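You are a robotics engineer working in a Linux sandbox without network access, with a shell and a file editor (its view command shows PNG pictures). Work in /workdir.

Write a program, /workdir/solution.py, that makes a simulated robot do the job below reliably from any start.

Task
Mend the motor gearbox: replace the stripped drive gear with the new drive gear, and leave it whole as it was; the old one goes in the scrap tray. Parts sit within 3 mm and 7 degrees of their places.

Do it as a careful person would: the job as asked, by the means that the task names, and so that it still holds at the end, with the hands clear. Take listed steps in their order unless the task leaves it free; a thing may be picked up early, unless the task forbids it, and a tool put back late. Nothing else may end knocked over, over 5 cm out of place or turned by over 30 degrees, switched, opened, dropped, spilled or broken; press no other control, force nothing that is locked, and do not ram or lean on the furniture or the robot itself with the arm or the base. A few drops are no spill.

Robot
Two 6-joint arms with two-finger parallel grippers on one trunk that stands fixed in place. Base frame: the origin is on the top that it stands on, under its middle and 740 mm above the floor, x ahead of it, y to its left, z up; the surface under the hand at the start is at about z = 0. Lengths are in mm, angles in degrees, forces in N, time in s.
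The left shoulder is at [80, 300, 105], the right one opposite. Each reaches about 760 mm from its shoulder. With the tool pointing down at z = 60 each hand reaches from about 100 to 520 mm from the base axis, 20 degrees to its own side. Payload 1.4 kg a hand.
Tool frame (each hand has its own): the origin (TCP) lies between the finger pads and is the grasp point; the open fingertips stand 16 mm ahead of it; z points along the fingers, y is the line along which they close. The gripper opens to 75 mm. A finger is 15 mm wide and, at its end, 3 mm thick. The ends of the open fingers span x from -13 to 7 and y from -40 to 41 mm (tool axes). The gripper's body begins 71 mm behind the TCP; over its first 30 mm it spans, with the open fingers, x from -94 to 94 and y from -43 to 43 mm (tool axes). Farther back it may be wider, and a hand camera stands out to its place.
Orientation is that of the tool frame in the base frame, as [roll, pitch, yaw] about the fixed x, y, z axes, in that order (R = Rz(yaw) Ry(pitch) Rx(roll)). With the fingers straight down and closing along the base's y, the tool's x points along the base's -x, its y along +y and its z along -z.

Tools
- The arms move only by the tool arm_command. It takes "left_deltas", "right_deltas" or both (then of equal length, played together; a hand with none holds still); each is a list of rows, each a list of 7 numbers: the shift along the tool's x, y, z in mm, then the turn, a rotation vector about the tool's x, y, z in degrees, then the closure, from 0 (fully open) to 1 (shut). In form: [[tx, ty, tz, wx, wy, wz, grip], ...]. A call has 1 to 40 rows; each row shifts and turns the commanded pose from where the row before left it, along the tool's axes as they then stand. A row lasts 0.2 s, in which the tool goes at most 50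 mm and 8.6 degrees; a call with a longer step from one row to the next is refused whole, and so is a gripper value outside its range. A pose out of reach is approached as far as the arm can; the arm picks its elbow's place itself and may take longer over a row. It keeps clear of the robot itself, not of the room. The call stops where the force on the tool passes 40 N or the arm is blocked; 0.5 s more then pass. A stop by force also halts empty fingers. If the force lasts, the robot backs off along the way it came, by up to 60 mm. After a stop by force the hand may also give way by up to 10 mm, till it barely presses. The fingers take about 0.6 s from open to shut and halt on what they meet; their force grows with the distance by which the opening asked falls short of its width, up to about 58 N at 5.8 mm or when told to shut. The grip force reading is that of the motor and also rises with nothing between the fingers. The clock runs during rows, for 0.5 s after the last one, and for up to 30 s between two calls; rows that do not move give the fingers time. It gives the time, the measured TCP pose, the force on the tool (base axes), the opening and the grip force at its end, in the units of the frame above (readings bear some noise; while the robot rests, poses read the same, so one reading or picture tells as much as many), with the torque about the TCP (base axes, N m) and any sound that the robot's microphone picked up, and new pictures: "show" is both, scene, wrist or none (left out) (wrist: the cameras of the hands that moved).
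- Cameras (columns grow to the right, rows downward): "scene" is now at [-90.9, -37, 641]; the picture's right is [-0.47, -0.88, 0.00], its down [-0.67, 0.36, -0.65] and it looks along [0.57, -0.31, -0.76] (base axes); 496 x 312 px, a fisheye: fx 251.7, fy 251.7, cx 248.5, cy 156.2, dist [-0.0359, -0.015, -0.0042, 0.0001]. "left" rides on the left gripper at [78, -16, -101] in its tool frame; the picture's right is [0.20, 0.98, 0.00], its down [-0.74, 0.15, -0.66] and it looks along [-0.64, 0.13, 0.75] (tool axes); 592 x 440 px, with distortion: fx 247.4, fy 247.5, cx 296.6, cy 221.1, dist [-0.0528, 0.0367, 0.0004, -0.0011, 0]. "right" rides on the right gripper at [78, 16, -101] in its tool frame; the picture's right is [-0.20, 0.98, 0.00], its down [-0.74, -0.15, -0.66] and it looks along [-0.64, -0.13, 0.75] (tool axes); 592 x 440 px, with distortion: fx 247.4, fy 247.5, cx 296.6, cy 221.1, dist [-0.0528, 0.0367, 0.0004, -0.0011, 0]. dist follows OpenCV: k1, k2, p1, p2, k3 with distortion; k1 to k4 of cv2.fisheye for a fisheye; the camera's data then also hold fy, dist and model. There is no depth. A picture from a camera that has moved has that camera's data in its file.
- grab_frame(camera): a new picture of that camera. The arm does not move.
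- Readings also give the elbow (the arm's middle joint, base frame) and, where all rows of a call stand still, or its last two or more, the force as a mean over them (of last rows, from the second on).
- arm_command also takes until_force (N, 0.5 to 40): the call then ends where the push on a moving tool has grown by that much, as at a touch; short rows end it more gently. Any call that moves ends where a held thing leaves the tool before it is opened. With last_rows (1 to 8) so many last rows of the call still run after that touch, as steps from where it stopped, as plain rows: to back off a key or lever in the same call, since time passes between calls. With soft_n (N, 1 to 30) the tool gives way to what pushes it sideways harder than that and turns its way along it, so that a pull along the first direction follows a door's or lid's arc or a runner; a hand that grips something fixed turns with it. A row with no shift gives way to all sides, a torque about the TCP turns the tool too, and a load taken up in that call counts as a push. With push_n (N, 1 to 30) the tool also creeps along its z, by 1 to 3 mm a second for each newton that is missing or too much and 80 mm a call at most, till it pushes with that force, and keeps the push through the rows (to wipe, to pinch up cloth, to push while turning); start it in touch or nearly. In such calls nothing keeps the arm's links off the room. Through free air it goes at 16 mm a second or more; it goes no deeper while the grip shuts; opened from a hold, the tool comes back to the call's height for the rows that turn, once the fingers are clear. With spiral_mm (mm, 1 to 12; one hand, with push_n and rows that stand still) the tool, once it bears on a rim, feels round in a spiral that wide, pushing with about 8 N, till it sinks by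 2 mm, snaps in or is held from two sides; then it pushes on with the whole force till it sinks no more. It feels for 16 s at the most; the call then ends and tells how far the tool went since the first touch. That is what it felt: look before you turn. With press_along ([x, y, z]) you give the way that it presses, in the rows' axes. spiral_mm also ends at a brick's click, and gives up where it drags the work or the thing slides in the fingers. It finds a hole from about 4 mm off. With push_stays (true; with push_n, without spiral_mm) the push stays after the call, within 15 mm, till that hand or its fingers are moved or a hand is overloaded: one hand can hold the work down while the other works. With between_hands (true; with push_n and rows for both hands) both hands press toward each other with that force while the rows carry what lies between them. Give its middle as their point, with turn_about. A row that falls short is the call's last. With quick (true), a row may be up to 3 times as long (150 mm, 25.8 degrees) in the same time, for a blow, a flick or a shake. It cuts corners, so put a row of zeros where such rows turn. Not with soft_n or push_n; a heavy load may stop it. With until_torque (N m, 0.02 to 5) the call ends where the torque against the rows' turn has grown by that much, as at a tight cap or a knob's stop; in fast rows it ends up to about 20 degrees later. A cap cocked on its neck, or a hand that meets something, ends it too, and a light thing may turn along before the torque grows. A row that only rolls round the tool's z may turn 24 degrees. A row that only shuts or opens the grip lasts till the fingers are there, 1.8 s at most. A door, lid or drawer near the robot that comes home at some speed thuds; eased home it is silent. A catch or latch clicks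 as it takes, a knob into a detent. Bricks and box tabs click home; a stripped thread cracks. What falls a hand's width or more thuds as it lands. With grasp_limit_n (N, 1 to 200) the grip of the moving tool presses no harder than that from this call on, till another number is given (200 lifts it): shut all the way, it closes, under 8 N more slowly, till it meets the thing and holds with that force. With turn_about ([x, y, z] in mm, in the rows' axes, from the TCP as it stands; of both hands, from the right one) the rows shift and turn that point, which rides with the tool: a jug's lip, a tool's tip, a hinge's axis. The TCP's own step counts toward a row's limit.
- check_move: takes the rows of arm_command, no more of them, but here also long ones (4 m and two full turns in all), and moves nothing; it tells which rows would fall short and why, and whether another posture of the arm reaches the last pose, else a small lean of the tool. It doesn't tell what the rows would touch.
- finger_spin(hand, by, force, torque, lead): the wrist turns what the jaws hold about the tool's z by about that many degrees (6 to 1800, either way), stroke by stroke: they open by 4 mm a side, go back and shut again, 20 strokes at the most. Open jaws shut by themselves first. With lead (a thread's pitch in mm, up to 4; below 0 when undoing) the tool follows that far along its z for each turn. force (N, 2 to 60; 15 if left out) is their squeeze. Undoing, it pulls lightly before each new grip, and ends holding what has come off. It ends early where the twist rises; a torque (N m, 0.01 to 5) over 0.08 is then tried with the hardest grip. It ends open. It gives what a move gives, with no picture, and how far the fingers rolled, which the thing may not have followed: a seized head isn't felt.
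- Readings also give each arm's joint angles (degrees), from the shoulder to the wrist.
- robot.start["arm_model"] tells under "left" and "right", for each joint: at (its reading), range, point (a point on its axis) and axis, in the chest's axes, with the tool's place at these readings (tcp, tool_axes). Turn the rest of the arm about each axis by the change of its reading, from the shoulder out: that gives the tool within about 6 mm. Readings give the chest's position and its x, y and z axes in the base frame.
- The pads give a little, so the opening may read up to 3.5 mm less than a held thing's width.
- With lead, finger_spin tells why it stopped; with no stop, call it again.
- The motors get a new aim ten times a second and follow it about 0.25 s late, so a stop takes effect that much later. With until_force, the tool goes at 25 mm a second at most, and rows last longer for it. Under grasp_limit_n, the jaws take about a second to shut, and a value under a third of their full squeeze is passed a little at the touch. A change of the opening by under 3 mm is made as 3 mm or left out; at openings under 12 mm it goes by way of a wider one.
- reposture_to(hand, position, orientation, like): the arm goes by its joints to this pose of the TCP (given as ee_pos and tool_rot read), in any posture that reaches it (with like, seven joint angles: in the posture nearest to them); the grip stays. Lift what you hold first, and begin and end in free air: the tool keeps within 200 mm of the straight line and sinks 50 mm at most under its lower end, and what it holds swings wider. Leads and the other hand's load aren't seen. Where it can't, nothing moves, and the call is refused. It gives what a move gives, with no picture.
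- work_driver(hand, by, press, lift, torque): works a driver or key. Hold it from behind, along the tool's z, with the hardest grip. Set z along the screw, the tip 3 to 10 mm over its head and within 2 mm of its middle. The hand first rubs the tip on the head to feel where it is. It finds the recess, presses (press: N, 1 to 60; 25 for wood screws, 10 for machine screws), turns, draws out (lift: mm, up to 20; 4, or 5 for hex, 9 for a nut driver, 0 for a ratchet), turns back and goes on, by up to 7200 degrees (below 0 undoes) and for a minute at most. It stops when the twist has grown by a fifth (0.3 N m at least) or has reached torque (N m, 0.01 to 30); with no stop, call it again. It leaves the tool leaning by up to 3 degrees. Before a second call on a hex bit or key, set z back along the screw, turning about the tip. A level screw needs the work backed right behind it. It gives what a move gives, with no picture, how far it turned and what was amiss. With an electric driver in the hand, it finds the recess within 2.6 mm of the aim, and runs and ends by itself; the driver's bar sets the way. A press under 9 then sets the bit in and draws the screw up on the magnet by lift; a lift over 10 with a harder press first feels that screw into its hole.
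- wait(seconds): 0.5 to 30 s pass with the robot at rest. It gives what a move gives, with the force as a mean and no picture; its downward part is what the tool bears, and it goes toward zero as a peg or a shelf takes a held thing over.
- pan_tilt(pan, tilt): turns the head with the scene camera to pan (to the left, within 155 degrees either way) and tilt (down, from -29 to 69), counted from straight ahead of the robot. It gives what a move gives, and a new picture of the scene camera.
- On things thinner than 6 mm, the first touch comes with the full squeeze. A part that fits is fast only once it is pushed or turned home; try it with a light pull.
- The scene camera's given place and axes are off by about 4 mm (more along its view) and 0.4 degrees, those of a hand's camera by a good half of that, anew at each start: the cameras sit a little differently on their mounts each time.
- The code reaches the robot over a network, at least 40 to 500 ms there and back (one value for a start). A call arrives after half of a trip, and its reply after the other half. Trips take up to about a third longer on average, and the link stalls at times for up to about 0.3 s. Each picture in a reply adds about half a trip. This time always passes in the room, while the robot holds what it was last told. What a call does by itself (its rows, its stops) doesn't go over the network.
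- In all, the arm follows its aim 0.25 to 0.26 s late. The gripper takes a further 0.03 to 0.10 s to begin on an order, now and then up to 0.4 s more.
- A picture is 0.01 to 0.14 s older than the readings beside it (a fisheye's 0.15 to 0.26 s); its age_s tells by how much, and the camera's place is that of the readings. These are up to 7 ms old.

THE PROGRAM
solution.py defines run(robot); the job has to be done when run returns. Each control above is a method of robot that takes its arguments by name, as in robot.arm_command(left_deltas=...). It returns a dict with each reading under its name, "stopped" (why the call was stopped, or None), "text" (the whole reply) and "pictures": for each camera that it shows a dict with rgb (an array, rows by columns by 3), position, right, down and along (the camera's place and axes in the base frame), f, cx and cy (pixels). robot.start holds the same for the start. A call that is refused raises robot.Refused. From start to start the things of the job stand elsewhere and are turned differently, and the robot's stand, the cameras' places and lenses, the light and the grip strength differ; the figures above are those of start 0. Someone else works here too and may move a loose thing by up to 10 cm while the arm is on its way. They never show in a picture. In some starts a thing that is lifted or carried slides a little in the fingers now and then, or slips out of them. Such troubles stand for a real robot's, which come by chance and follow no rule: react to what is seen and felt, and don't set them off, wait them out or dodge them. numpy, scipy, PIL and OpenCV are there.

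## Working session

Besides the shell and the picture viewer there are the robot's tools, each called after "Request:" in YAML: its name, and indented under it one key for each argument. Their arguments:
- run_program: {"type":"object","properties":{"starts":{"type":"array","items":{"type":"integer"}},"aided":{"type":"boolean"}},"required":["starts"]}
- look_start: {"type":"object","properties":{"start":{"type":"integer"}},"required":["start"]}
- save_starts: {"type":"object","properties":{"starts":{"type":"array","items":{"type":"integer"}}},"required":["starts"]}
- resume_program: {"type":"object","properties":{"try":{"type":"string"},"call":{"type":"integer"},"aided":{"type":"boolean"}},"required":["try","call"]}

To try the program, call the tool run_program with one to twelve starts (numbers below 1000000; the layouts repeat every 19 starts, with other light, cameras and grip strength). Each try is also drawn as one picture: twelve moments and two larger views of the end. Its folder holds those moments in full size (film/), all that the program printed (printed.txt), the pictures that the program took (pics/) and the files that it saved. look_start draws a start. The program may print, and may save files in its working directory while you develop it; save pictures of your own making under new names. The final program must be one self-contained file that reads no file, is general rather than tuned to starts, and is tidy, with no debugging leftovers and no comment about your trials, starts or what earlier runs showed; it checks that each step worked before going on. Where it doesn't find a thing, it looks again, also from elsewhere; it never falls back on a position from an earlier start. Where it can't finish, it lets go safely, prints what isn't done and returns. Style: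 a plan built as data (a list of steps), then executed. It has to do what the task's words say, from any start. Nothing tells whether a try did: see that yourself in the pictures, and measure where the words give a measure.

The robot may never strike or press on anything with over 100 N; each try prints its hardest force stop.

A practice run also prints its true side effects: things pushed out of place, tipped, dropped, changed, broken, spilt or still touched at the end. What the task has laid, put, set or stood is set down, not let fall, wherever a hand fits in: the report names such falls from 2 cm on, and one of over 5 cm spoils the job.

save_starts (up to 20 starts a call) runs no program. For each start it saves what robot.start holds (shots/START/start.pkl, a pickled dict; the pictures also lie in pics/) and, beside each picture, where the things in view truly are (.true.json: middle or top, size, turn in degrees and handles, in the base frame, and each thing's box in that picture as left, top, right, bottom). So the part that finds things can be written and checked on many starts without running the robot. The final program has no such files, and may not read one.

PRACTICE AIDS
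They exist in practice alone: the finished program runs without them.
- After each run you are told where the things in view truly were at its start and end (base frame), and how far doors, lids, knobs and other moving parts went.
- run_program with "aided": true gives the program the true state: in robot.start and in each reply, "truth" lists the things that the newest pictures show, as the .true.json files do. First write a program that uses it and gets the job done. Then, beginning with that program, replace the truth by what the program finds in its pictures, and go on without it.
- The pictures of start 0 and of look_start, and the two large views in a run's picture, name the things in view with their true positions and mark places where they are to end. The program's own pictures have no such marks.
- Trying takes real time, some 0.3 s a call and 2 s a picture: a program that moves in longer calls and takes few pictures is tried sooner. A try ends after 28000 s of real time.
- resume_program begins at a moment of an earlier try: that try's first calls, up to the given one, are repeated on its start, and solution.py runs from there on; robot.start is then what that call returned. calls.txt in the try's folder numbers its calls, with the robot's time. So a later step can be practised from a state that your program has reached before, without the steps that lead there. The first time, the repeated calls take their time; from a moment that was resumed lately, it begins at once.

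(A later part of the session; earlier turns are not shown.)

View /tmp/a.png

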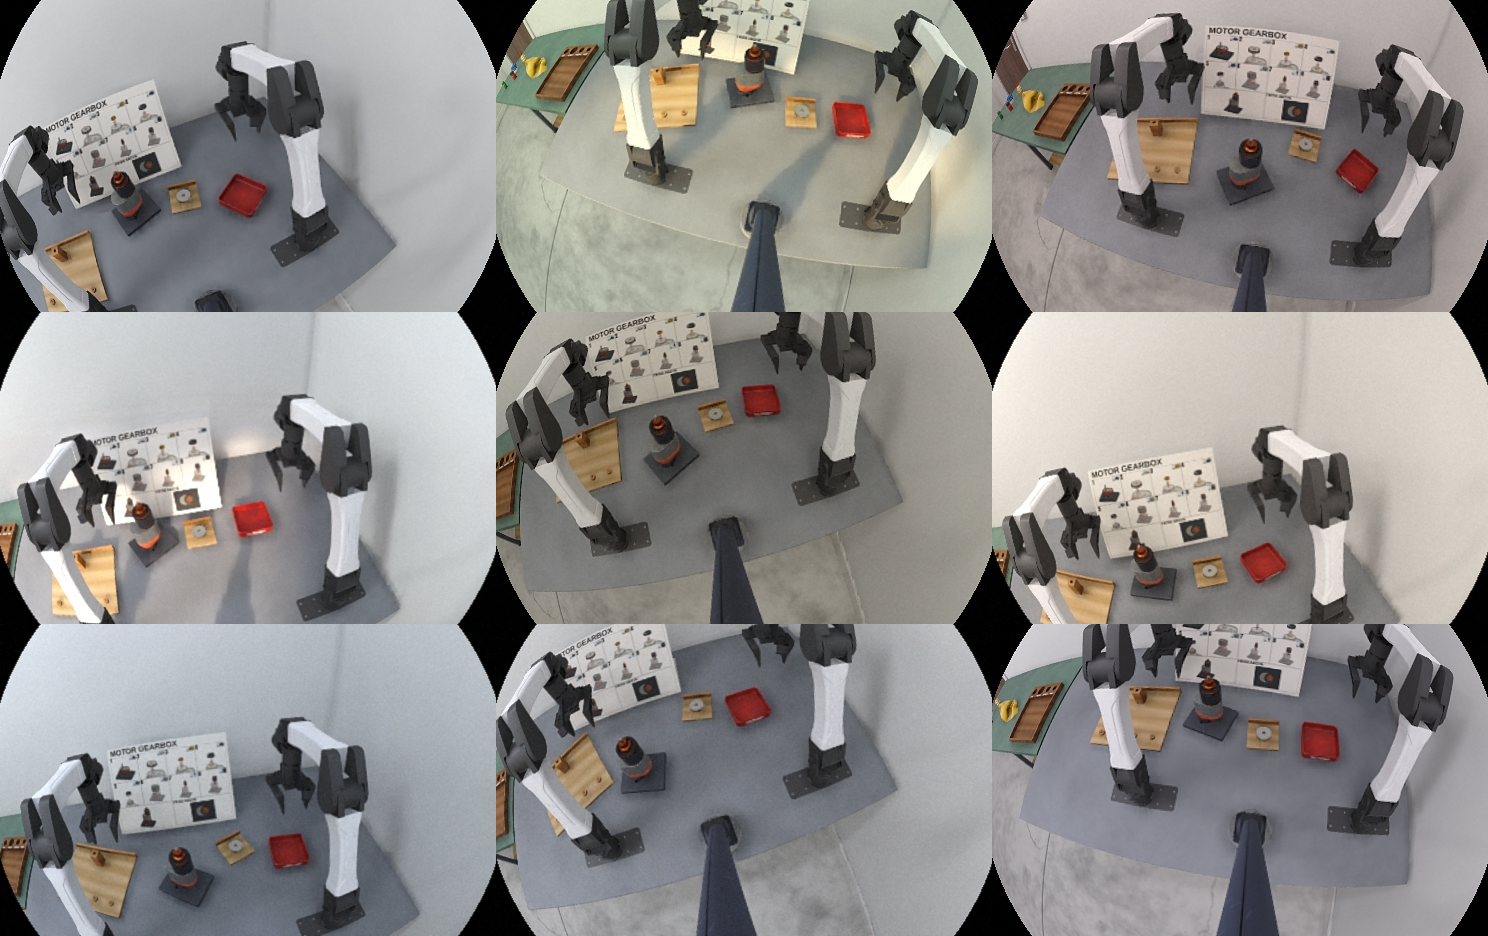

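View /tmp/b.png

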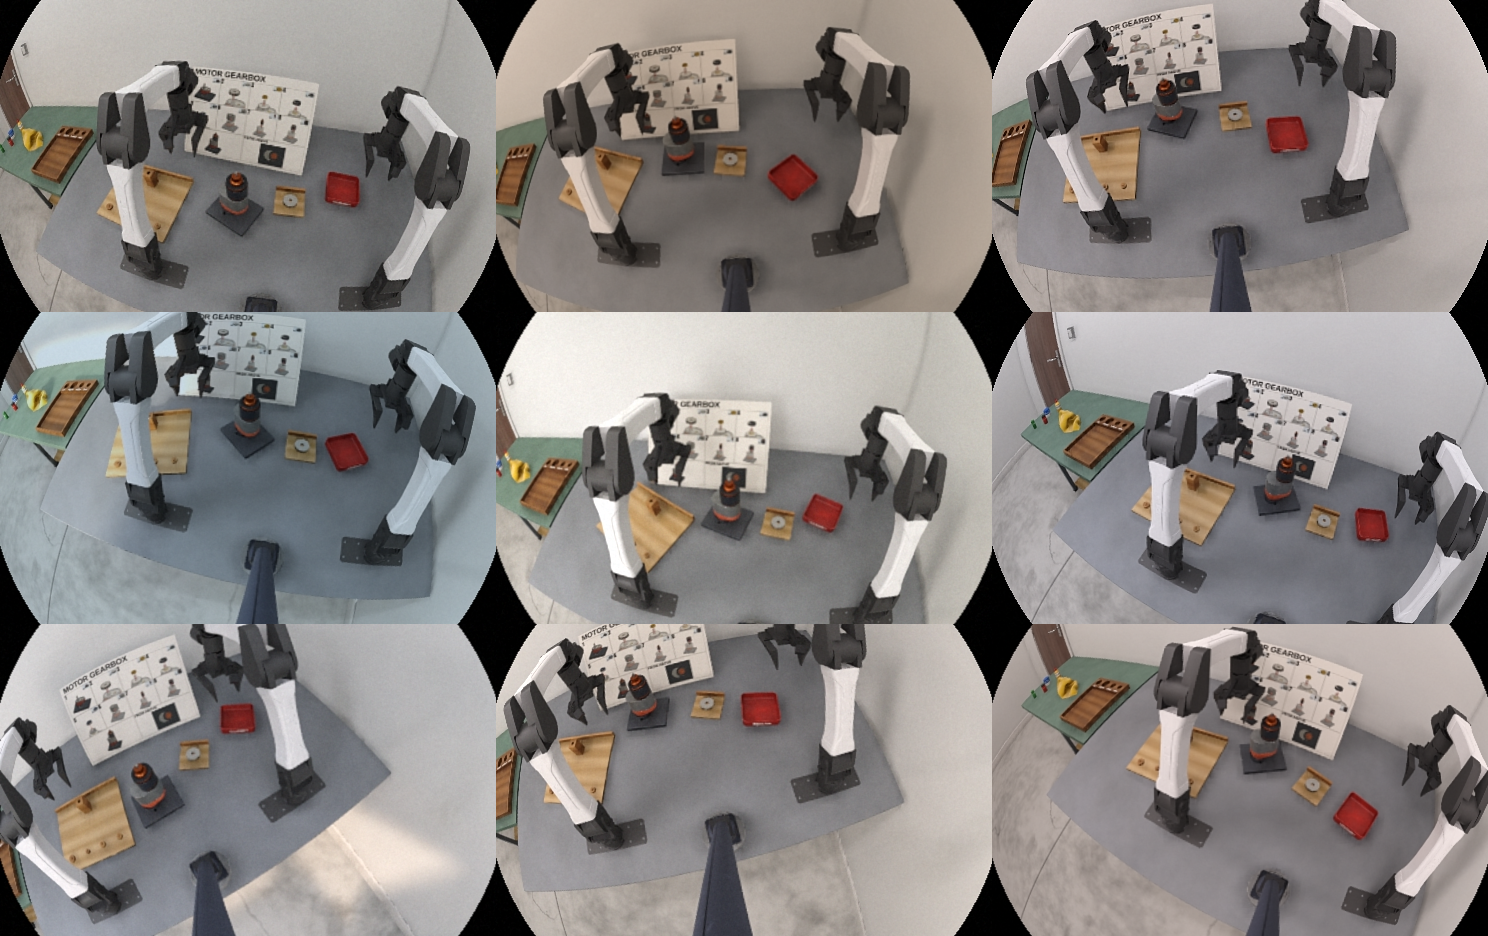

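```bash
mkdir -p /workdir/dev && cd /workdir/dev && cat > kin.py <<'E'
import numpy as np, pickle
from scipy.spatial.transform import Rotation as Rot
def rpy(r): return Rot.from_euler('xyz', r, degrees=True).as_matrix()
class Kin:
    def __init__(s, m, chest=(0,0,105)):
        idx=[0,1,3,4,5,6]
        s.at=np.array(m['at'])[idx]; s.rng=np.array(m['range'])[idx]
        s.pt=np.array(m['point'])[idx]+chest; s.ax=np.array(m['axis'])[idx]
        s.ax/=np.linalg.norm(s.ax,axis=1)[:,None]
        s.tcp=np.array(m['tcp'])+chest; s.R=Rot.from_matrix(np.array(m['tool_axes']).T).as_matrix()
    def fk(s,q,full=False):
        R=np.eye(3); t=np.zeros(3); pts=[]; axs=[]
        for i in range(6):
            pts.append(R@s.pt[i]+t); axs.append(R@s.ax[i])
            Q=Rot.from_rotvec(s.ax[i]*np.radians(q[i]-s.at[i])).as_matrix()
            t=t+R@(s.pt[i]-Q@s.pt[i]); R=R@Q
        if full: return R@s.tcp+t, R@s.R, np.array(pts), np.array(axs)
        return R@s.tcp+t, R@s.R
    def ik(s,p,R,q0=None,margin=0):
        q=np.array(s.at if q0 is None else q0,float)
        for it in range(80):
            pp,RR,pts,axs=s.fk(q,True)
            e=np.r_[p-pp,200*Rot.from_matrix(R@RR.T).as_rotvec()]
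            if np.linalg.norm(e)<0.05: break
            J=np.vstack([np.cross(axs,pp-pts).T,200*axs.T])
            dq=np.degrees(np.linalg.solve(J.T@J+25*np.eye(6),J.T@e))
            dq*=min(1,20/np.abs(dq).max())
            q=np.clip(q+dq,s.rng[:,0]+margin,s.rng[:,1]-margin)
        return q,np.linalg.norm(e)
def toolR(az,pitch,roll=0):
    # az: heading of fingers; pitch: 90 = straight down, 0 = level
    return Rot.from_euler('ZYZ',[az,90+pitch,roll],degrees=True).as_matrix()
if __name__=='__main__':
    d=pickle.load(open('../shots/0/start.pkl','rb'))
    k=Kin(d['arm_model']['left'])
    print(toolR(0,90).round(2), k.R.round(2))
    for pitch in [90,75,60,45,30,15,0]:
        print('pitch',pitch)
        for z in [20,60,100,140,180,220,260,300,340,380]:
            row=''
            for r in range(100,620,20):
                q,e=k.ik(np.array([60+r,300,z]),toolR(0,pitch),margin=2)
                row+='#' if e<1 else '.'
            print('  z',z,row)
E
python3 kin.py
```

```text
[[-1.  0.  0.]
 [ 0.  1.  0.]
 [-0.  0. -1.]] [[-1.   -0.   -0.01]
 [-0.    1.   -0.01]
 [ 0.01 -0.01 -1.  ]]
pitch 90
  z 20 ###################.......
  z 60 ##################........
  z 100 ################..........
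  z 140 #############.............
  z 180 ..........................
  z 220 ..........................
  z 260 ..........................
  z 300 ..........................
  z 340 ..........................
  z 380 ..........................
pitch 75
  z 20 ######################....
  z 60 #####################.....
  z 100 ####################......
  z 140 ###################.......
  z 180 .################.........
  z 220 .....########.............
  z 260 ..........................
  z 300 ..........................
  z 340 ..........................
  z 380 ..........................
pitch 60
  z 20 #########################.
  z 60 #########################.
  z 100 ########################..
  z 140 #######################...
  z 180 ######################....
  z 220 .###################......
  z 260 ...##############.........
  z 300 .........##...............
  z 340 ..........................
  z 380 ..........................
pitch 45
  z 20 ..########################
  z 60 .#########################
  z 100 ##########################
  z 140 ##########################
  z 180 #########################.
  z 220 ########################..
  z 260 ######################....
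  z 300 .###################......
  z 340 ....#############.........
  z 380 ..........................
pitch 30
  z 20 .........#################
  z 60 ....######################
  z 100 ...#######################
  z 140 ..########################
  z 180 ##########################
  z 220 ##########################
  z 260 ##########################
  z 300 #########################.
  z 340 #######################...
  z 380 .###################......
pitch 15
  z 20 ............##############
  z 60 ...........###############
  z 100 ......####################
  z 140 .....#####################
  z 180 ....######################
  z 220 ..########################
  z 260 ##########################
  z 300 ##########################
  z 340 ##########################
  z 380 #########################.
pitch 0
  z 20 .....................#####
  z 60 ..................########
  z 100 .............#############
  z 140 ...........###############
  z 180 .......###################
  z 220 ......####################
  z 260 ....######################
  z 300 .#########################
  z 340 ##########################
  z 380 ##########################
```

```bash
cd /workdir/dev && cat > base.py <<'E'
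import numpy as np, pickle, cv2, json
from scipy.spatial.transform import Rotation as Rot
def rpy(r): return Rot.from_euler('xyz', r, degrees=True).as_matrix()
def toolR(az,pitch,roll=0):
    return Rot.from_euler('ZYZ',[az,90+pitch,roll],degrees=True).as_matrix()
LOG=[]
def keep(tag,r):
    LOG.append((tag,r)); pickle.dump(LOG,open('log.pkl','wb'))
class Hand:
    def __init__(s,robot,side):
        s.robot=robot; s.side=side; s.r=robot.start; s.grip=0.0
        s.p,s.R=s.pose()
    def pose(s): return np.array(s.r[s.side+'_ee_pos'],float), rpy(s.r[s.side+'_tool_rot'])
    def rows(s,p,R,step=30,turn=7,grip=None):
        if grip is not None: s.grip=grip
        rv=Rot.from_matrix(s.R.T@R).as_rotvec()
        n=int(max(1,np.ceil(np.linalg.norm(p-s.p)/step),np.ceil(np.degrees(np.linalg.norm(rv))/turn)))
        rows=[]; d=(p-s.p)/n; Rc=s.R
        for i in range(n):
            rows.append([*map(float,Rc.T@d),*map(float,np.degrees(rv)/n),float(s.grip)])
            Rc=Rc@Rot.from_rotvec(rv/n).as_matrix()
        s.p=np.array(p,float); s.R=R
        return rows
    def go(s,p,R=None,tag='',step=30,turn=7,grip=None,**kw):
        p=np.array(p,float); R=s.R if R is None else R
        rows=s.rows(p,R,step,turn,grip)
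        s.r=s.robot.arm_command(**{s.side+'_deltas':rows},**kw)
        pp,RR=s.pose()
        print(tag,s.side,'t',s.r['time_s'],'aim',p.round(1),'err',(pp-p).round(1),np.degrees(Rot.from_matrix(RR@R.T).as_rotvec()).round(1),'F',s.r[s.side+'_contact_force'],'w',s.r[s.side+'_grip_width'],'q',s.r[s.side+'_joint angles'],s.r['stopped'])
        keep(tag,s.r)
        return s.r
E
cat > e1.py <<'E'
def run(robot):
    L=Hand(robot,'left'); Rr=Hand(robot,'right')
    r=robot.pan_tilt(pan=5,tilt=45); keep('scene',r); print(r['text'])
    Rr.go([430,-200,200],toolR(0,65),'a',show='none')
    print(Rr.r['text'])
    for y in (-100,0,80):
        Rr.go([470,y,200],toolR(0,70),'b',show='wrist',grip=1)
    for y in (80,0,-100):
        Rr.go([430,y,120],toolR(0,80),'c',show='wrist')
    Rr.go([400,-250,150],toolR(0,80),'d',show='none')
    L.go([430,200,200],toolR(0,65),'a',show='none',grip=1)
    for y in (200,120):
        L.go([470,y,200],toolR(0,70),'b',show='wrist')
    for y in (120,200):
        L.go([430,y,120],toolR(0,80),'c',show='wrist')
E
cat base.py e1.py > ../solution.py
```

```text
(no output)
```

Request:
run_program:
  starts: [2]
  aided: true

```text
start 2: the program ran to its end; ended at 19 s after 14 calls; force stops 0; side effects: none; picture: runs/002_start2/film.png
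truly, at the start (base frame, mm): drill gear case middle [225.0, 62.0, 51.0], turned -57.0 degrees; drive gear middle [372.0, -99.0, 22.0], turned -99.0 degrees; armature middle [232.0, 51.0, 125.0], turned -57.0 degrees; field coil middle [232.0, 51.0, 136.0], turned -57.0 degrees; gear cover middle [225.0, 62.0, 86.0], turned -57.0 degrees; scrap top [316.0, -274.0, 4.0], turned -126.0 degrees; scrap tray middle [316.0, -274.0, 14.0], turned -126.0 degrees; strip-down board middle [273.0, 369.0, 33.0], turned -81.0 degrees; spares board middle [377.0, -100.0, 13.0], turned -99.0 degrees; gearbox leaflet middle [552.0, 49.0, 133.0], turned -87.0 degrees
truly, at the end (base frame, mm): drill gear case middle [225.0, 62.0, 51.0], turned -57.0 degrees; drive gear middle [372.0, -99.0, 22.0], turned -99.0 degrees; armature middle [232.0, 51.0, 125.0], turned -57.0 degrees; field coil middle [232.0, 51.0, 136.0], turned -57.0 degrees; gear cover middle [225.0, 62.0, 86.0], turned -57.0 degrees; scrap top [316.0, -274.0, 4.0], turned -126.0 degrees; gearbox leaflet middle [552.0, 49.0, 133.0], turned -87.0 degrees; scrap tray middle [316.0, -274.0, 14.0], turned -126.0 degrees; strip-down board middle [273.0, 369.0, 33.0], turned -81.0 degrees; spares board middle [377.0, -100.0, 13.0], turned -99.0 degrees
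eft_ft_torque: [-0.02, 0.01, -0.02]
left_grip_width: 74.9
left_grasp_force: 0.1
left_joint angles: [0.5, 25.3, 0.0, 75.6, 80.7, 89.6, 0.4]
left_elbow: [193.0, 298.9, 344.0]
right_ee_pos: [428.3, -201.7, 193.0]
right_tool_rot: [-179.9, 23.5, -179.9]
right_contact_force: [1.5, 0.3, -0.3]
right_ft_torque: [-0.03, 0.05, -0.02]
right_grip_width: 74.9
right_grasp_force: 0.1
right_joint angles: [16.0, 14.4, 0.0, 73.1, 69.8, 96.3, 14.7]
right_elbow: [141.9, -276.1, 361.1]
right joints allow a turn about the tool's z of: [100.0, -140.0]
chest position: [-0.0, 0.1, 105.2]
chest axes: [[1.0, 0.0, 0.0], [0.0, 1.0, 0.0], [0.0, 0.0, 1.0]]
head pan, tilt: [5.0, 45.1]
b right t 4.3 aim [ 470. -100.  200.] err [ -8.6 -18.3   2.1] [ 0.3 -1.3  0.3] F [-2.1, -1.2, -0.4] w 0.0 q [25.3, 37.6, 0.0, 35.5, 87.3, 98.6, 23.5] None
b right t 5.1 aim [470.   0. 200.] err [-7.700e+00 -1.098e+02  1.000e-01] [ 0.5 -1.3  0.5] F [-1.4, -1.5, -1.1] w 0.0 q [26.3, 39.0, 0.0, 33.6, 87.9, 98.7, 24.4] None
b right t 6.0 aim [470.  80. 200.] err [-9.40e+00 -1.81e+02 -1.00e-01] [ 0.9 -1.5  0.3] F [-1.6, -1.9, -0.8] w 0.0 q [27.3, 39.5, 0.0, 32.9, 87.9, 98.9, 25.7] None
c right t 7.2 aim [430.  80. 120.] err [  -5.8 -183.2   -8. ] [-0.3 -1.2  0. ] F [-2.5, 0.4, -1.0] w 0.0 q [27.8, 32.2, 0.0, 65.1, 72.9, 95.5, 27.2] None
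c right t 8.5 aim [430.   0. 120.] err [  -6.1 -179.7   -7.3] [-0.3 -0.9 -0.2] F [1.4, 0.0, 1.5] w 0.0 q [17.9, 24.6, 0.0, 76.4, 68.7, 93.6, 17.7] None
c right t 9.9 aim [ 430. -100.  120.] err [  -5.8 -180.4   -7.9] [-0.2 -0.7 -0.2] F [0.4, 0.7, -0.5] w 0.0 q [3.1, 20.2, 0.0, 82.7, 66.4, 90.8, 3.2] None
d right t 11.8 aim [ 400. -250.  150.] err [  -7.9 -180.1   -4.6] [-0.3 -1.7 -0.2] F [-2.0, 0.3, 0.2] w 0.0 q [-20.7, 17.9, 0.0, 78.3, 72.8, 86.2, -20.2] None
a left t 13.6 aim [430. 200. 200.] err [-0.8  0.6 -4.8] [-0.1  1.  -0.2] F [1.7, -0.2, 1.6] w 0.0 q [16.1, 14.3, 0.0, 72.8, 69.7, 96.3, 14.6] None
b left t 14.8 aim [470. 200. 200.] err [-1.4  0.2  2.5] [ 0.1 -0.3  0.4] F [-2.7, 0.5, -2.4] w 0.0 q [14.3, 30.2, 0.0, 47.6, 82.5, 95.2, 13.8] None
b left t 16.0 aim [470. 120. 200.] err [-0.7 18.4  4.1] [-0.7 -0.9 -0.2] F [-0.3, -0.6, -0.4] w 0.0 q [22.2, 37.9, 0.0, 34.5, 87.9, 97.1, 20.8] None
c left t 17.3 aim [430. 120. 120.] err [-0.9 21.3 -7.6] [ 0.9  0.8 -0. ] F [1.1, 0.8, -0.9] w 0.0 q [22.7, 31.3, 0.0, 66.5, 74.0, 94.4, 22.2] None
c left t 18.5 aim [430. 200. 120.] err [ 1.  17.5 -4.9] [0.6 0.3 0. ] F [1.7, 0.1, 0.7] w 0.0 q [12.3, 25.0, 0.0, 75.3, 70.4, 92.6, 12.1] None
```

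```bash
cd /workdir; ls runs/002_start2 runs/002_start2/pics; cat runs/002_start2/calls.txt | cut -c1-200; head -60 runs/002_start2/printed.txt
```

```text
runs/002_start2:
calls.txt
film
film.png
log.pkl
pics
printed.txt
solution.py

runs/002_start2/pics:
000_left.json
000_left.png
000_right.json
000_right.png
000_scene.json
000_scene.png
001_scene.json
001_scene.png
003_right.json
003_right.png
004_right.json
004_right.png
005_right.json
005_right.png
006_right.json
006_right.png
008_right.json
008_right.png
009_right.json
009_right.png
013_left.json
013_left.png
014_left.json
014_left.png
015_left.json
015_left.png
016_left.json
016_left.png
1 1.2 s pan_tilt
2 2.9 s arm_command
3 4.3 s arm_command
4 5.1 s arm_command
5 6.0 s arm_command
6 7.2 s arm_command
7 8.5 s arm_command
8 9.9 s arm_command
9 11.8 s arm_command
10 13.6 s arm_command
11 14.8 s arm_command
12 16.0 s arm_command
13 17.3 s arm_command
14 18.5 s arm_command
time_s: 1.2
left_ee_pos: [394.4, 295.5, 117.5]
left_tool_rot: [-179.6, -1.5, 179.9]
left_contact_force: [1.3, 0.6, -1.1]
left_ft_torque: [0.0, -0.01, 0.02]
left_grip_width: 74.9
left_grasp_force: 0.1
left_joint angles: [0.5, 25.3, 0.0, 75.6, 80.7, 89.6, 0.4]
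left_elbow: [193.0, 298.9, 344.0]
right_ee_pos: [396.7, -295.4, 121.7]
right_tool_rot: [179.5, -1.7, 179.9]
right_contact_force: [0.3, 1.0, 0.1]
right_ft_torque: [-0.02, 0.0, 0.04]
right_grip_width: 74.9
right_grasp_force: 0.0
right_joint angles: [0.5, 26.1, 0.0, 73.4, 82.1, 89.5, 0.6]
right_elbow: [196.1, -299.1, 341.9]
chest position: [-0.0, 0.1, 105.2]
chest axes: [[1.0, 0.0, 0.0], [0.0, 1.0, 0.0], [0.0, 0.0, 1.0]]
head pan, tilt: [5.0, 45.1]
a right t 2.9 aim [ 430. -200.  200.] err [-1.7 -1.7 -7. ] [-0.1  1.5  0.1] F [1.5, 0.3, -0.3] w 74.9 q [16.0, 14.4, 0.0, 73.1, 69.8, 96.3, 14.7] None
time_s: 2.9
left_ee_pos: [394.4, 295.5, 117.5]
left_tool_rot: [-179.6, -1.5, 179.9]
left_contact_force: [0.0, 0.2, -0.3]
left_ft_torque: [-0.02, 0.01, -0.02]
left_grip_width: 74.9
left_grasp_force: 0.1
left_joint angles: [0.5, 25.3, 0.0, 75.6, 80.7, 89.6, 0.4]
left_elbow: [193.0, 298.9, 344.0]
right_ee_pos: [428.3, -201.7, 193.0]
right_tool_rot: [-179.9, 23.5, -179.9]
right_contact_force: [1.5, 0.3, -0.3]
right_ft_torque: [-0.03, 0.05, -0.02]
right_grip_width: 74.9
right_grasp_force: 0.1
right_joint angles: [16.0, 14.4, 0.0, 73.1, 69.8, 96.3, 14.7]
right_elbow: [141.9, -276.1, 361.1]
right joints allow a turn about the tool's z of: [100.0, -140.0]
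chest position: [-0.0, 0.1, 105.2]
chest axes: [[1.0, 0.0, 0.0], [0.0, 1.0, 0.0], [0.0, 0.0, 1.0]]
head pan, tilt: [5.0, 45.1]
b right t 4.3 aim [ 470. -100.  200.] err [ -8.6 -18.3   2.1] [ 0.3 -1.3  0.3] F [-2.1, -1.2, -0.4] w 0.0 q [25.3, 37.6, 0.0, 35.5, 87.3, 98.6, 23.5] None
b right t 5.1 aim [470.   0. 200.] err [-7.700e+00 -1.098e+02  1.000e-01] [ 0.5 -1.3  0.5] F [-1.4, -1.5, -1.1] w 0.0 q [26.3, 39.0, 0.0, 33.6, 87.9, 98.7, 24.4] None
b right t 6.0 aim [470.  80. 200.] err [-9.40e+00 -1.81e+02 -1.00e-01] [ 0.9 -1.5  0.3] F [-1.6, -1.9, -0.8] w 0.0 q [27.3, 39.5, 0.0, 32.9, 87.9, 98.9, 25.7] None
c right t 7.2 aim [430.  80. 120.] err [  -5.8 -183.2   -8. ] [-0.3 -1.2  0. ] F [-2.5, 0.4, -1.0] w 0.0 q [27.8, 32.2, 0.0, 65.1, 72.9, 95.5, 27.2] None
c right t 8.5 aim [430.   0. 120.] err [  -6.1 -179.7   -7.3] [-0.3 -0.9 -0.2] F [1.4, 0.0, 1.5] w 0.0 q [17.9, 24.6, 0.0, 76.4, 68.7, 93.6, 17.7] None
c right t 9.9 aim [ 430. -100.  120.] err [  -5.8 -180.4   -7.9] [-0.2 -0.7 -0.2] F [0.4, 0.7, -0.5] w 0.0 q [3.1, 20.2, 0.0, 82.7, 66.4, 90.8, 3.2] None
d right t 11.8 aim [ 400. -250.  150.] err [  -7.9 -180.1   -4.6] [-0.3 -1.7 -0.2] F [-2.0, 0.3, 0.2] w 0.0 q [-20.7, 17.9, 0.0, 78.3, 72.8, 86.2, -20.2] None
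a left t 13.6 aim [430. 200. 200.] err [-0.8  0.6 -4.8] [-0.1  1.  -0.2] F [1.7, -0.2, 1.6] w 0.0 q [16.1, 14.3, 0.0, 72.8, 69.7, 96.3, 14.6] None
b left t 14.8 aim [470. 200. 200.] err [-1.4  0.2  2.5] [ 0.1 -0.3  0.4] F [-2.7, 0.5, -2.4] w 0.0 q [14.3, 30.2, 0.0, 47.6, 82.5, 95.2, 13.8] None
b left t 16.0 aim [470. 120. 200.] err [-0.7 18.4  4.1] [-0.7 -0.9 -0.2] F [-0.3, -0.6, -0.4] w 0.0 q [22.2, 37.9, 0.0, 34.5, 87.9, 97.1, 20.8] None
c left t 17.3 aim [430. 120. 120.] err [-0.9 21.3 -7.6] [ 0.9  0.8 -0. ] F [1.1, 0.8, -0.9] w 0.0 q [22.7, 31.3, 0.0, 66.5, 74.0, 94.4, 22.2] None
c left t 18.5 aim [430. 200. 120.] err [ 1.  17.5 -4.9] [0.6 0.3 0. ] F [1.7, 0.1, 0.7] w 0.0 q [12.3, 25.0, 0.0, 75.3, 70.4, 92.6, 12.1] None
```

View /workdir/runs/002_start2/film.png

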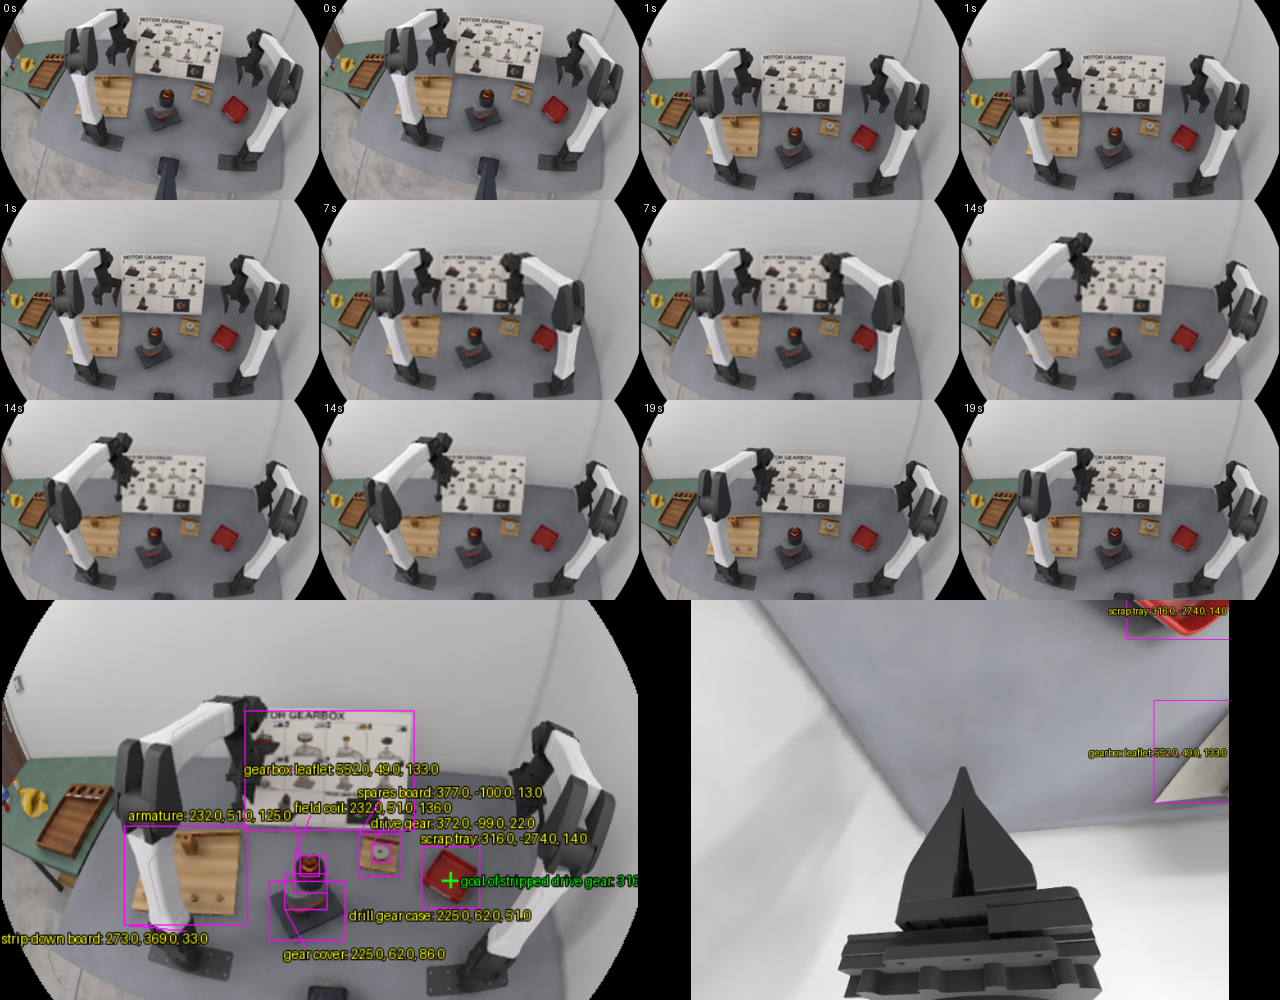

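```bash
cd /workdir; cat > dev/mont.py <<'E'
import sys, numpy as np, cv2
# mont.py out cols scale [rot] files...
out=sys.argv[1]; cols=int(sys.argv[2]); sc=float(sys.argv[3]); fs=sys.argv[4:]
rot=fs[0]=='rot'
if rot: fs=fs[1:]
ims=[]
for f in fs:
    im=cv2.imread(f)
    if rot and 'scene' not in f: im=im[::-1,::-1]
    im=cv2.resize(im,None,fx=sc,fy=sc,interpolation=cv2.INTER_CUBIC)
    cv2.putText(im,f.split('/')[-1][:-4],(5,15),0,0.5,(0,255,255),1); ims.append(im)
h=max(i.shape[0] for i in ims); w=max(i.shape[1] for i in ims)
ims=[np.pad(i,((0,h-i.shape[0]),(0,w-i.shape[1]),(0,0))) for i in ims]
while len(ims)%cols: ims.append(np.zeros_like(ims[0]))
cv2.imwrite(out,np.vstack([np.hstack(ims[i:i+cols]) for i in range(0,len(ims),cols)]))
E
P=runs/002_start2/pics; python3 dev/mont.py /tmp/a.png 2 1.5 rot $P/014_left.png $P/005_right.png $P/015_left.png $P/006_right.png
```

```text
(no output)
```

View /tmp/a.png

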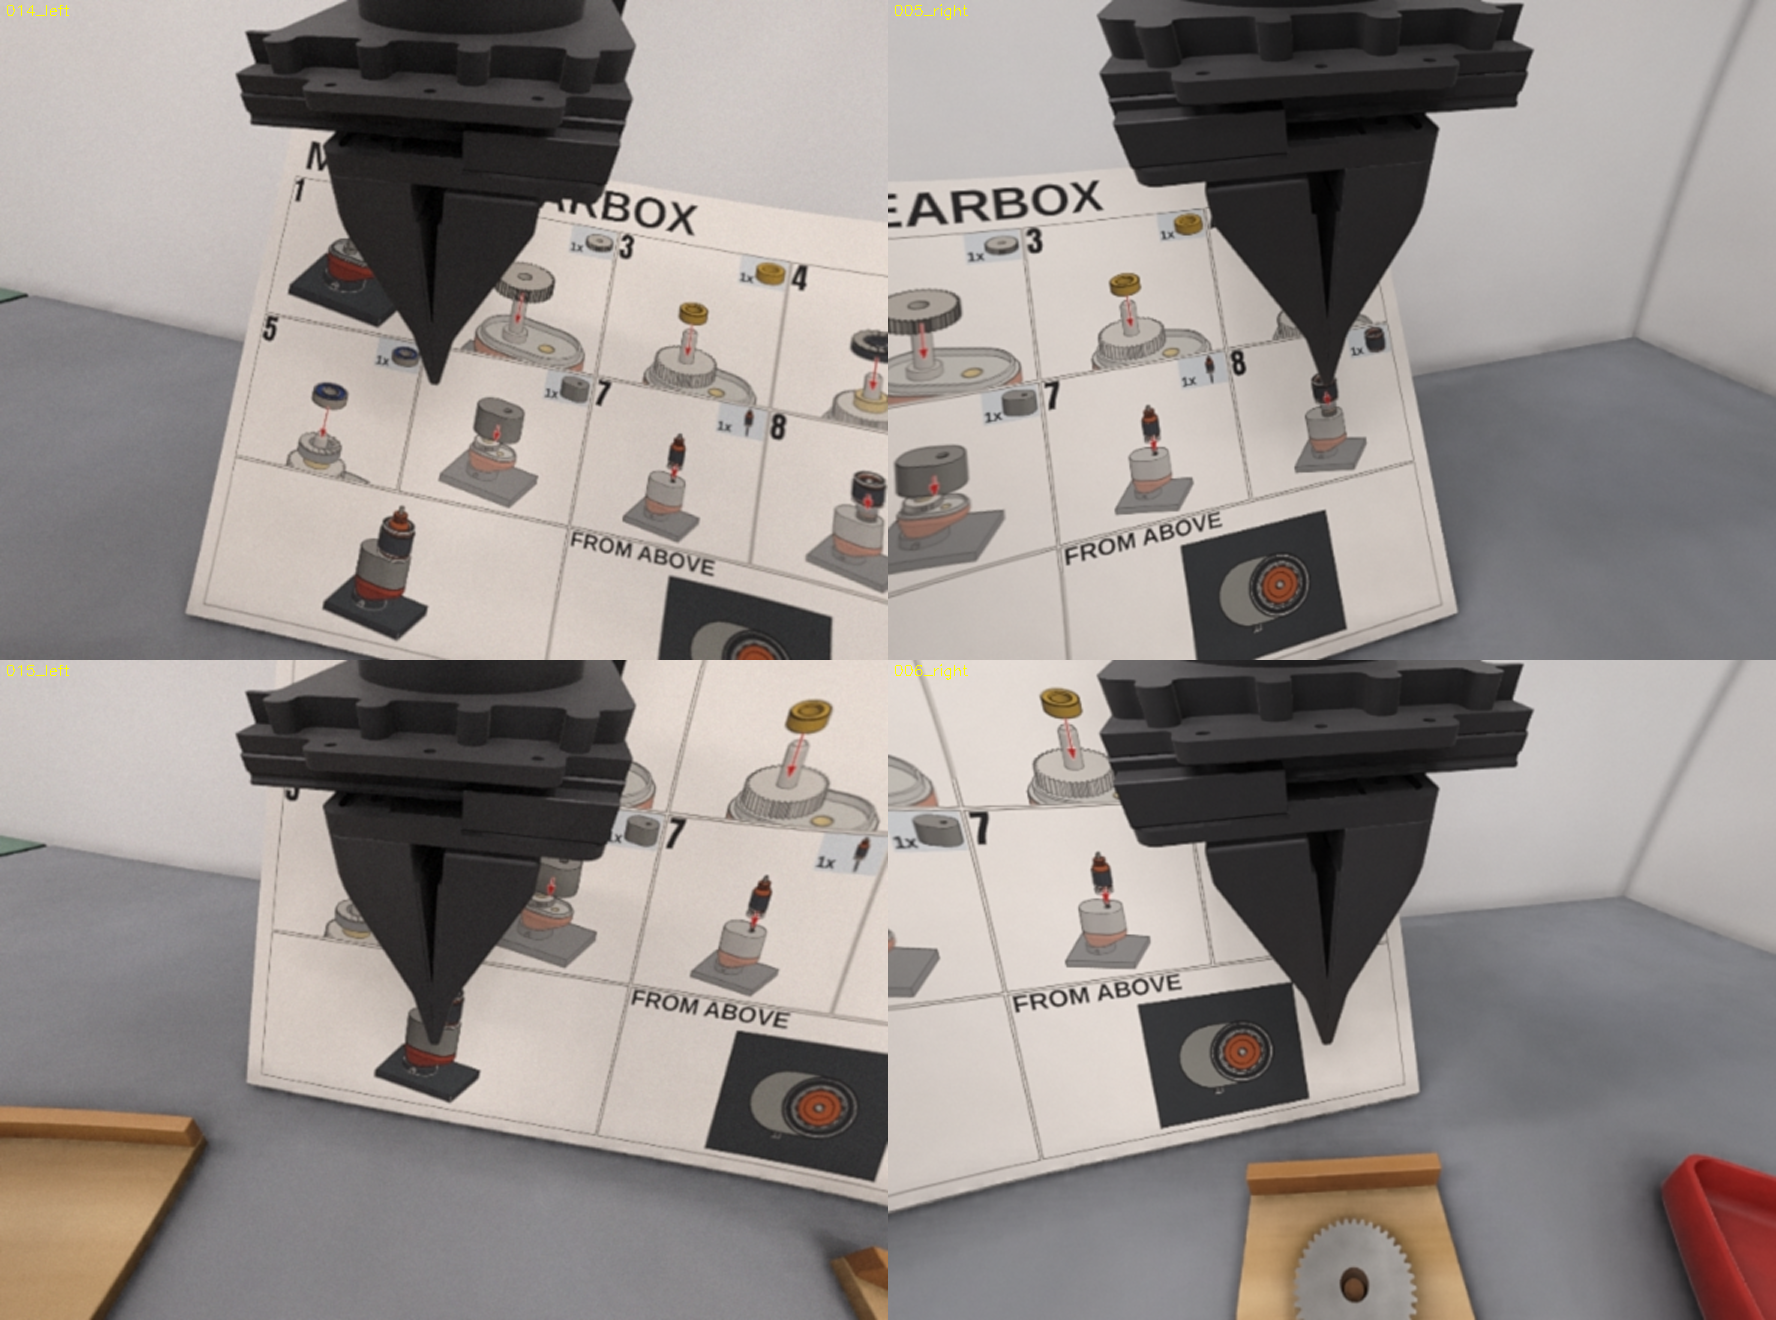

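```bash
cd /workdir/dev && python3 - <<'E'
s=open('kin.py').read()
k=s[s.index('class Kin'):s.index('def toolR')]
b=open('base.py').read()
b=b.replace('class Hand:',k+'class Hand:')
b=b.replace("s.p,s.R=s.pose()\n","s.p,s.R=s.pose(); s.kin=Kin(robot.start['arm_model'][side],np.array(robot.start['chest position']))\n    def az(s,p): return np.degrees(np.arctan2(p[1]-s.kin.pt[0][1],p[0]-s.kin.pt[0][0]))\n",1)
b=b.replace("        rows=s.rows(p,R,step,turn,grip)\n","        q,e=s.kin.ik(p,R,margin=1)\n        if e>1:\n            print(tag,'UNREACHABLE',p,e); return s.r\n        rows=s.rows(p,R,step,turn,grip)\n")
b=b.replace("def keep(tag,r):\n    LOG.append((tag,r)); pickle.dump(LOG,open('log.pkl','wb'))","def keep(tag,r):\n    pickle.dump((tag,r),open('log.pkl','ab'))")
b=b.replace("import numpy as np, pickle, cv2, json\n","import numpy as np, pickle, cv2, json\nnp.set_printoptions(suppress=True,linewidth=200)\n")
open('base.py','w').write(b)
E
cat > e2.py <<'E'
def run(robot):
    L=Hand(robot,'left'); Rr=Hand(robot,'right')
    T={t['name']:t for t in robot.start['truth']['things']} if isinstance(robot.start['truth'],dict) else {t['name']:t for t in robot.start['truth']}
    G=np.array(T['drill gear case']['centre']); B=np.array(T['strip-down board']['centre']); S=np.array(T['drive gear']['centre'])
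    def around(H,c,az,d,z,pitch,tag,roll=0):
        a=np.radians(az); H.go([c[0]-d*np.cos(a),c[1]-d*np.sin(a),z],toolR(az,pitch,roll),tag,show='wrist')
    # leaflet
    L.go([430,200,200],toolR(0,65),'a',show='none')
    L.go([500,200,190],toolR(-10,62),'leaf',show='wrist')
    L.go([500,110,190],toolR(-10,58),'leaf',show='wrist')
    L.go([400,250,170],toolR(-10,70),'x',show='none')
    # board
    L.go([B[0]+110,B[1]+20,130],toolR(10,88),'board',show='wrist')
    L.go([B[0]+30,B[1]+20,130],toolR(10,88),'board',show='wrist')
    L.go([B[0]-50,B[1],100],toolR(10,88),'board',show='wrist')
    L.go([B[0]-50,B[1]+60,60],toolR(10,80),'board',show='wrist')
    L.go([B[0]-50,B[1]-60,60],toolR(10,80),'board',show='wrist')
    L.go([B[0]+30,B[1]+50,90],toolR(10,70),'board',show='wrist')
    L.go([B[0],B[1]-80,160],toolR(-30,70),'x',show='none')
    az=L.az(G)
    around(L,G,az,90,160,70,'gb')
    around(L,G,az,60,90,70,'gb')
    around(L,G,az,60,120,45,'gb')
    around(L,G,az,50,180,45,'gb')
    around(L,G,az,50,250,60,'gb')
    around(L,G,az,-20,250,62,'gb')
    around(L,G,az,-70,240,62,'gb')
    around(L,G,az,120,250,60,'x')
    # right
    around(Rr,S,Rr.az(S),0,100,90,'spare')
    around(Rr,S,Rr.az(S),-40,55,90,'spare')
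    around(Rr,S,Rr.az(S),0,55,60,'spare')
    around(Rr,S,Rr.az(S),0,150,70,'x')
    az=Rr.az(G)
    around(Rr,G,az,90,160,70,'gb')
    around(Rr,G,az,60,90,70,'gb')
    around(Rr,G,az,60,70,45,'gb')
    around(Rr,G,az,50,170,45,'gb')
    around(Rr,G,az,120,200,45,'gb')
    # fingers from the side
    L.go([330,120,290],toolR(0,45),'x',show='none')
    Rr.go([320,30,280],toolR(80,45),'fing',show='wrist')
    Rr.go([330,40,250],toolR(90,45),'fing',show='wrist')
E
cat base.py e2.py > ../solution.py
```

```text
(no output)
```

Request:
run_program:
  starts: [2]
  aided: true

```text
start 2: the program ran to its end; ended at 46 s after 31 calls; force stops 0; side effects: none; picture: runs/003_start2/film.png
truly, at the start (base frame, mm): drill gear case middle [225.0, 62.0, 51.0], turned -57.0 degrees; drive gear middle [372.0, -99.0, 22.0], turned -99.0 degrees; armature middle [232.0, 51.0, 125.0], turned -57.0 degrees; field coil middle [232.0, 51.0, 136.0], turned -57.0 degrees; gear cover middle [225.0, 62.0, 86.0], turned -57.0 degrees; scrap top [316.0, -274.0, 4.0], turned -126.0 degrees; scrap tray middle [316.0, -274.0, 14.0], turned -126.0 degrees; strip-down board middle [273.0, 369.0, 33.0], turned -81.0 degrees; spares board middle [377.0, -100.0, 13.0], turned -99.0 degrees; gearbox leaflet middle [552.0, 49.0, 133.0], turned -87.0 degrees
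truly, at the end (base frame, mm): drill gear case middle [225.0, 62.0, 51.0], turned -57.0 degrees; drive gear middle [372.0, -99.0, 22.0], turned -99.0 degrees; armature middle [232.0, 51.0, 125.0], turned -57.0 degrees; field coil middle [232.0, 51.0, 136.0], turned -57.0 degrees; gear cover middle [225.0, 62.0, 86.0], turned -57.0 degrees; scrap top [316.0, -274.0, 4.0], turned -126.0 degrees; gearbox leaflet middle [552.0, 49.0, 133.0], turned -87.0 degrees; spares board middle [377.0, -100.0, 13.0], turned -99.0 degrees; strip-down board middle [273.0, 369.0, 33.0], turned -81.0 degrees; scrap tray middle [316.0, -274.0, 14.0], turned -126.0 degrees
58.6, 84.9, -8.5] None
gb left t 23.2 aim [196.5 103.1 250. ] err [ 18.1  26.6 -23.8] [11.4  8.1 -0. ] F [-0.4, 1.2, -1.3] w 74.9 q [47.5, -9.5, 0.0, 88.9, 84.7, 87.7, -7.4] None
gb left t 24.5 aim [236.4  45.6 250. ] err [ 14.   30.  -39.9] [11.6  8.5 -0.1] F [-0.4, 1.8, -1.3] w 74.9 q [49.5, 5.2, 0.0, 78.7, 82.7, 88.3, -5.5] None
gb left t 25.5 aim [264.9   4.5 240. ] err [ 12.7  33.1 -49.9] [11.5  8.5 -0.1] F [-0.9, 2.1, -1.0] w 74.9 q [50.2, 14.3, 0.0, 72.7, 79.4, 88.5, -4.8] None
x left t 27.4 aim [156.6 160.6 250. ] err [ 41.6  -9.5 -16.6] [11.5  7.6 -0.1] F [-0.1, -0.7, 1.1] w 74.9 q [47.1, -14.4, 0.0, 90.9, 87.4, 88.0, -8.0] None
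spare right t 29.4 aim [372. -99. 100.] err [-0.5 -0.9  1.5] [ 0.4 -0.2 -0.5] F [-0.4, -0.8, -0.2] w 74.9 q [32.6, 32.2, 0.0, 68.4, 79.0, 89.8, 0.3] None
spare right t 30.7 aim [405.6 -77.3  55. ] err [-3.1 -1.8  3.4] [ 0.2  0.1 -0.5] F [0.1, -0.6, 1.5] w 74.9 q [32.7, 42.8, 0.0, 60.9, 76.3, 89.8, 0.4] None
spare right t 32.3 aim [372. -99.  55.] err [ 1.1  0.5 -1.2] [-0.1  0.5 -0.1] F [0.7, 1.5, -0.4] w 74.9 q [32.7, 7.3, 0.0, 115.4, 27.7, 89.8, 0.1] None
x right t 33.9 aim [372. -99. 150.] err [-1.3 -1.4 -1.7] [ 0.1 -0.1 -0.1] F [-1.5, -1.4, -0.6] w 74.9 q [32.7, 12.6, 0.0, 85.2, 62.1, 90.0, 0.0] None
gb right t 36.0 aim [187.7 -19.9 160. ] err [ 1.6  0.8 -2. ] [0.  0.1 0.1] F [0.3, 1.1, 0.6] w 74.9 q [65.2, -0.4, 0.0, 97.3, 63.1, 89.8, -0.4] None
gb right t 36.9 aim [200.1   7.4  90. ] err [ -8.1 -18.9  58.5] [ 1.1 -0.4  0.2] F [0.2, 1.3, 0.5] w 74.9 q [65.3, 0.0, 0.0, 99.4, 59.5, 89.8, -0.3] None
gb right t 38.3 aim [200.1   7.4  70. ] err [ -9.5 -20.   51.9] [-0.2  0.4  0.1] F [0.4, 1.4, 0.5] w 74.9 q [65.3, -20.5, 0.0, 130.8, 25.1, 89.6, 0.0] None
gb right t 39.9 aim [204.3  16.5 170. ] err [ -9.1 -21.2  49.5] [0.3 0.1 0. ] F [-0.1, -1.5, -1.6] w 74.9 q [65.3, -17.4, 0.0, 106.7, 45.5, 89.7, 0.0] None
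gb right t 41.1 aim [175.2 -47.2 200. ] err [ -8.5 -18.9  46.8] [-0.4  0.1  0.5] F [0.1, 0.8, -0.9] w 74.9 q [65.3, -28.6, 0.0, 105.9, 58.0, 89.5, -0.6] None
x left t 43.6 aim [330. 120. 290.] err [ 40.  -10.4 -51.2] [11.7  8.2 -0.5] F [-0.9, 1.7, -2.4] w 74.9 q [42.0, 10.5, 0.0, 70.4, 75.3, 120.8, 30.2] None
fing right t 45.4 aim [320.  30. 280.] err [-43.6 -39.8  32.7] [-0.1 -0.2 -3.6] F [-1.1, -1.0, -1.9] w 74.9 q [46.6, 2.7, 0.0, 64.9, 71.5, 69.6, -22.2] None
fing right t 46.2 aim [330.  40. 250.] err [-53.6 -49.7  62.9] [ -0.3  -0.1 -13.5] F [-1.2, -0.6, -0.8] w 74.9 q [46.6, 3.0, 0.0, 64.4, 71.9, 69.6, -22.2] None
```

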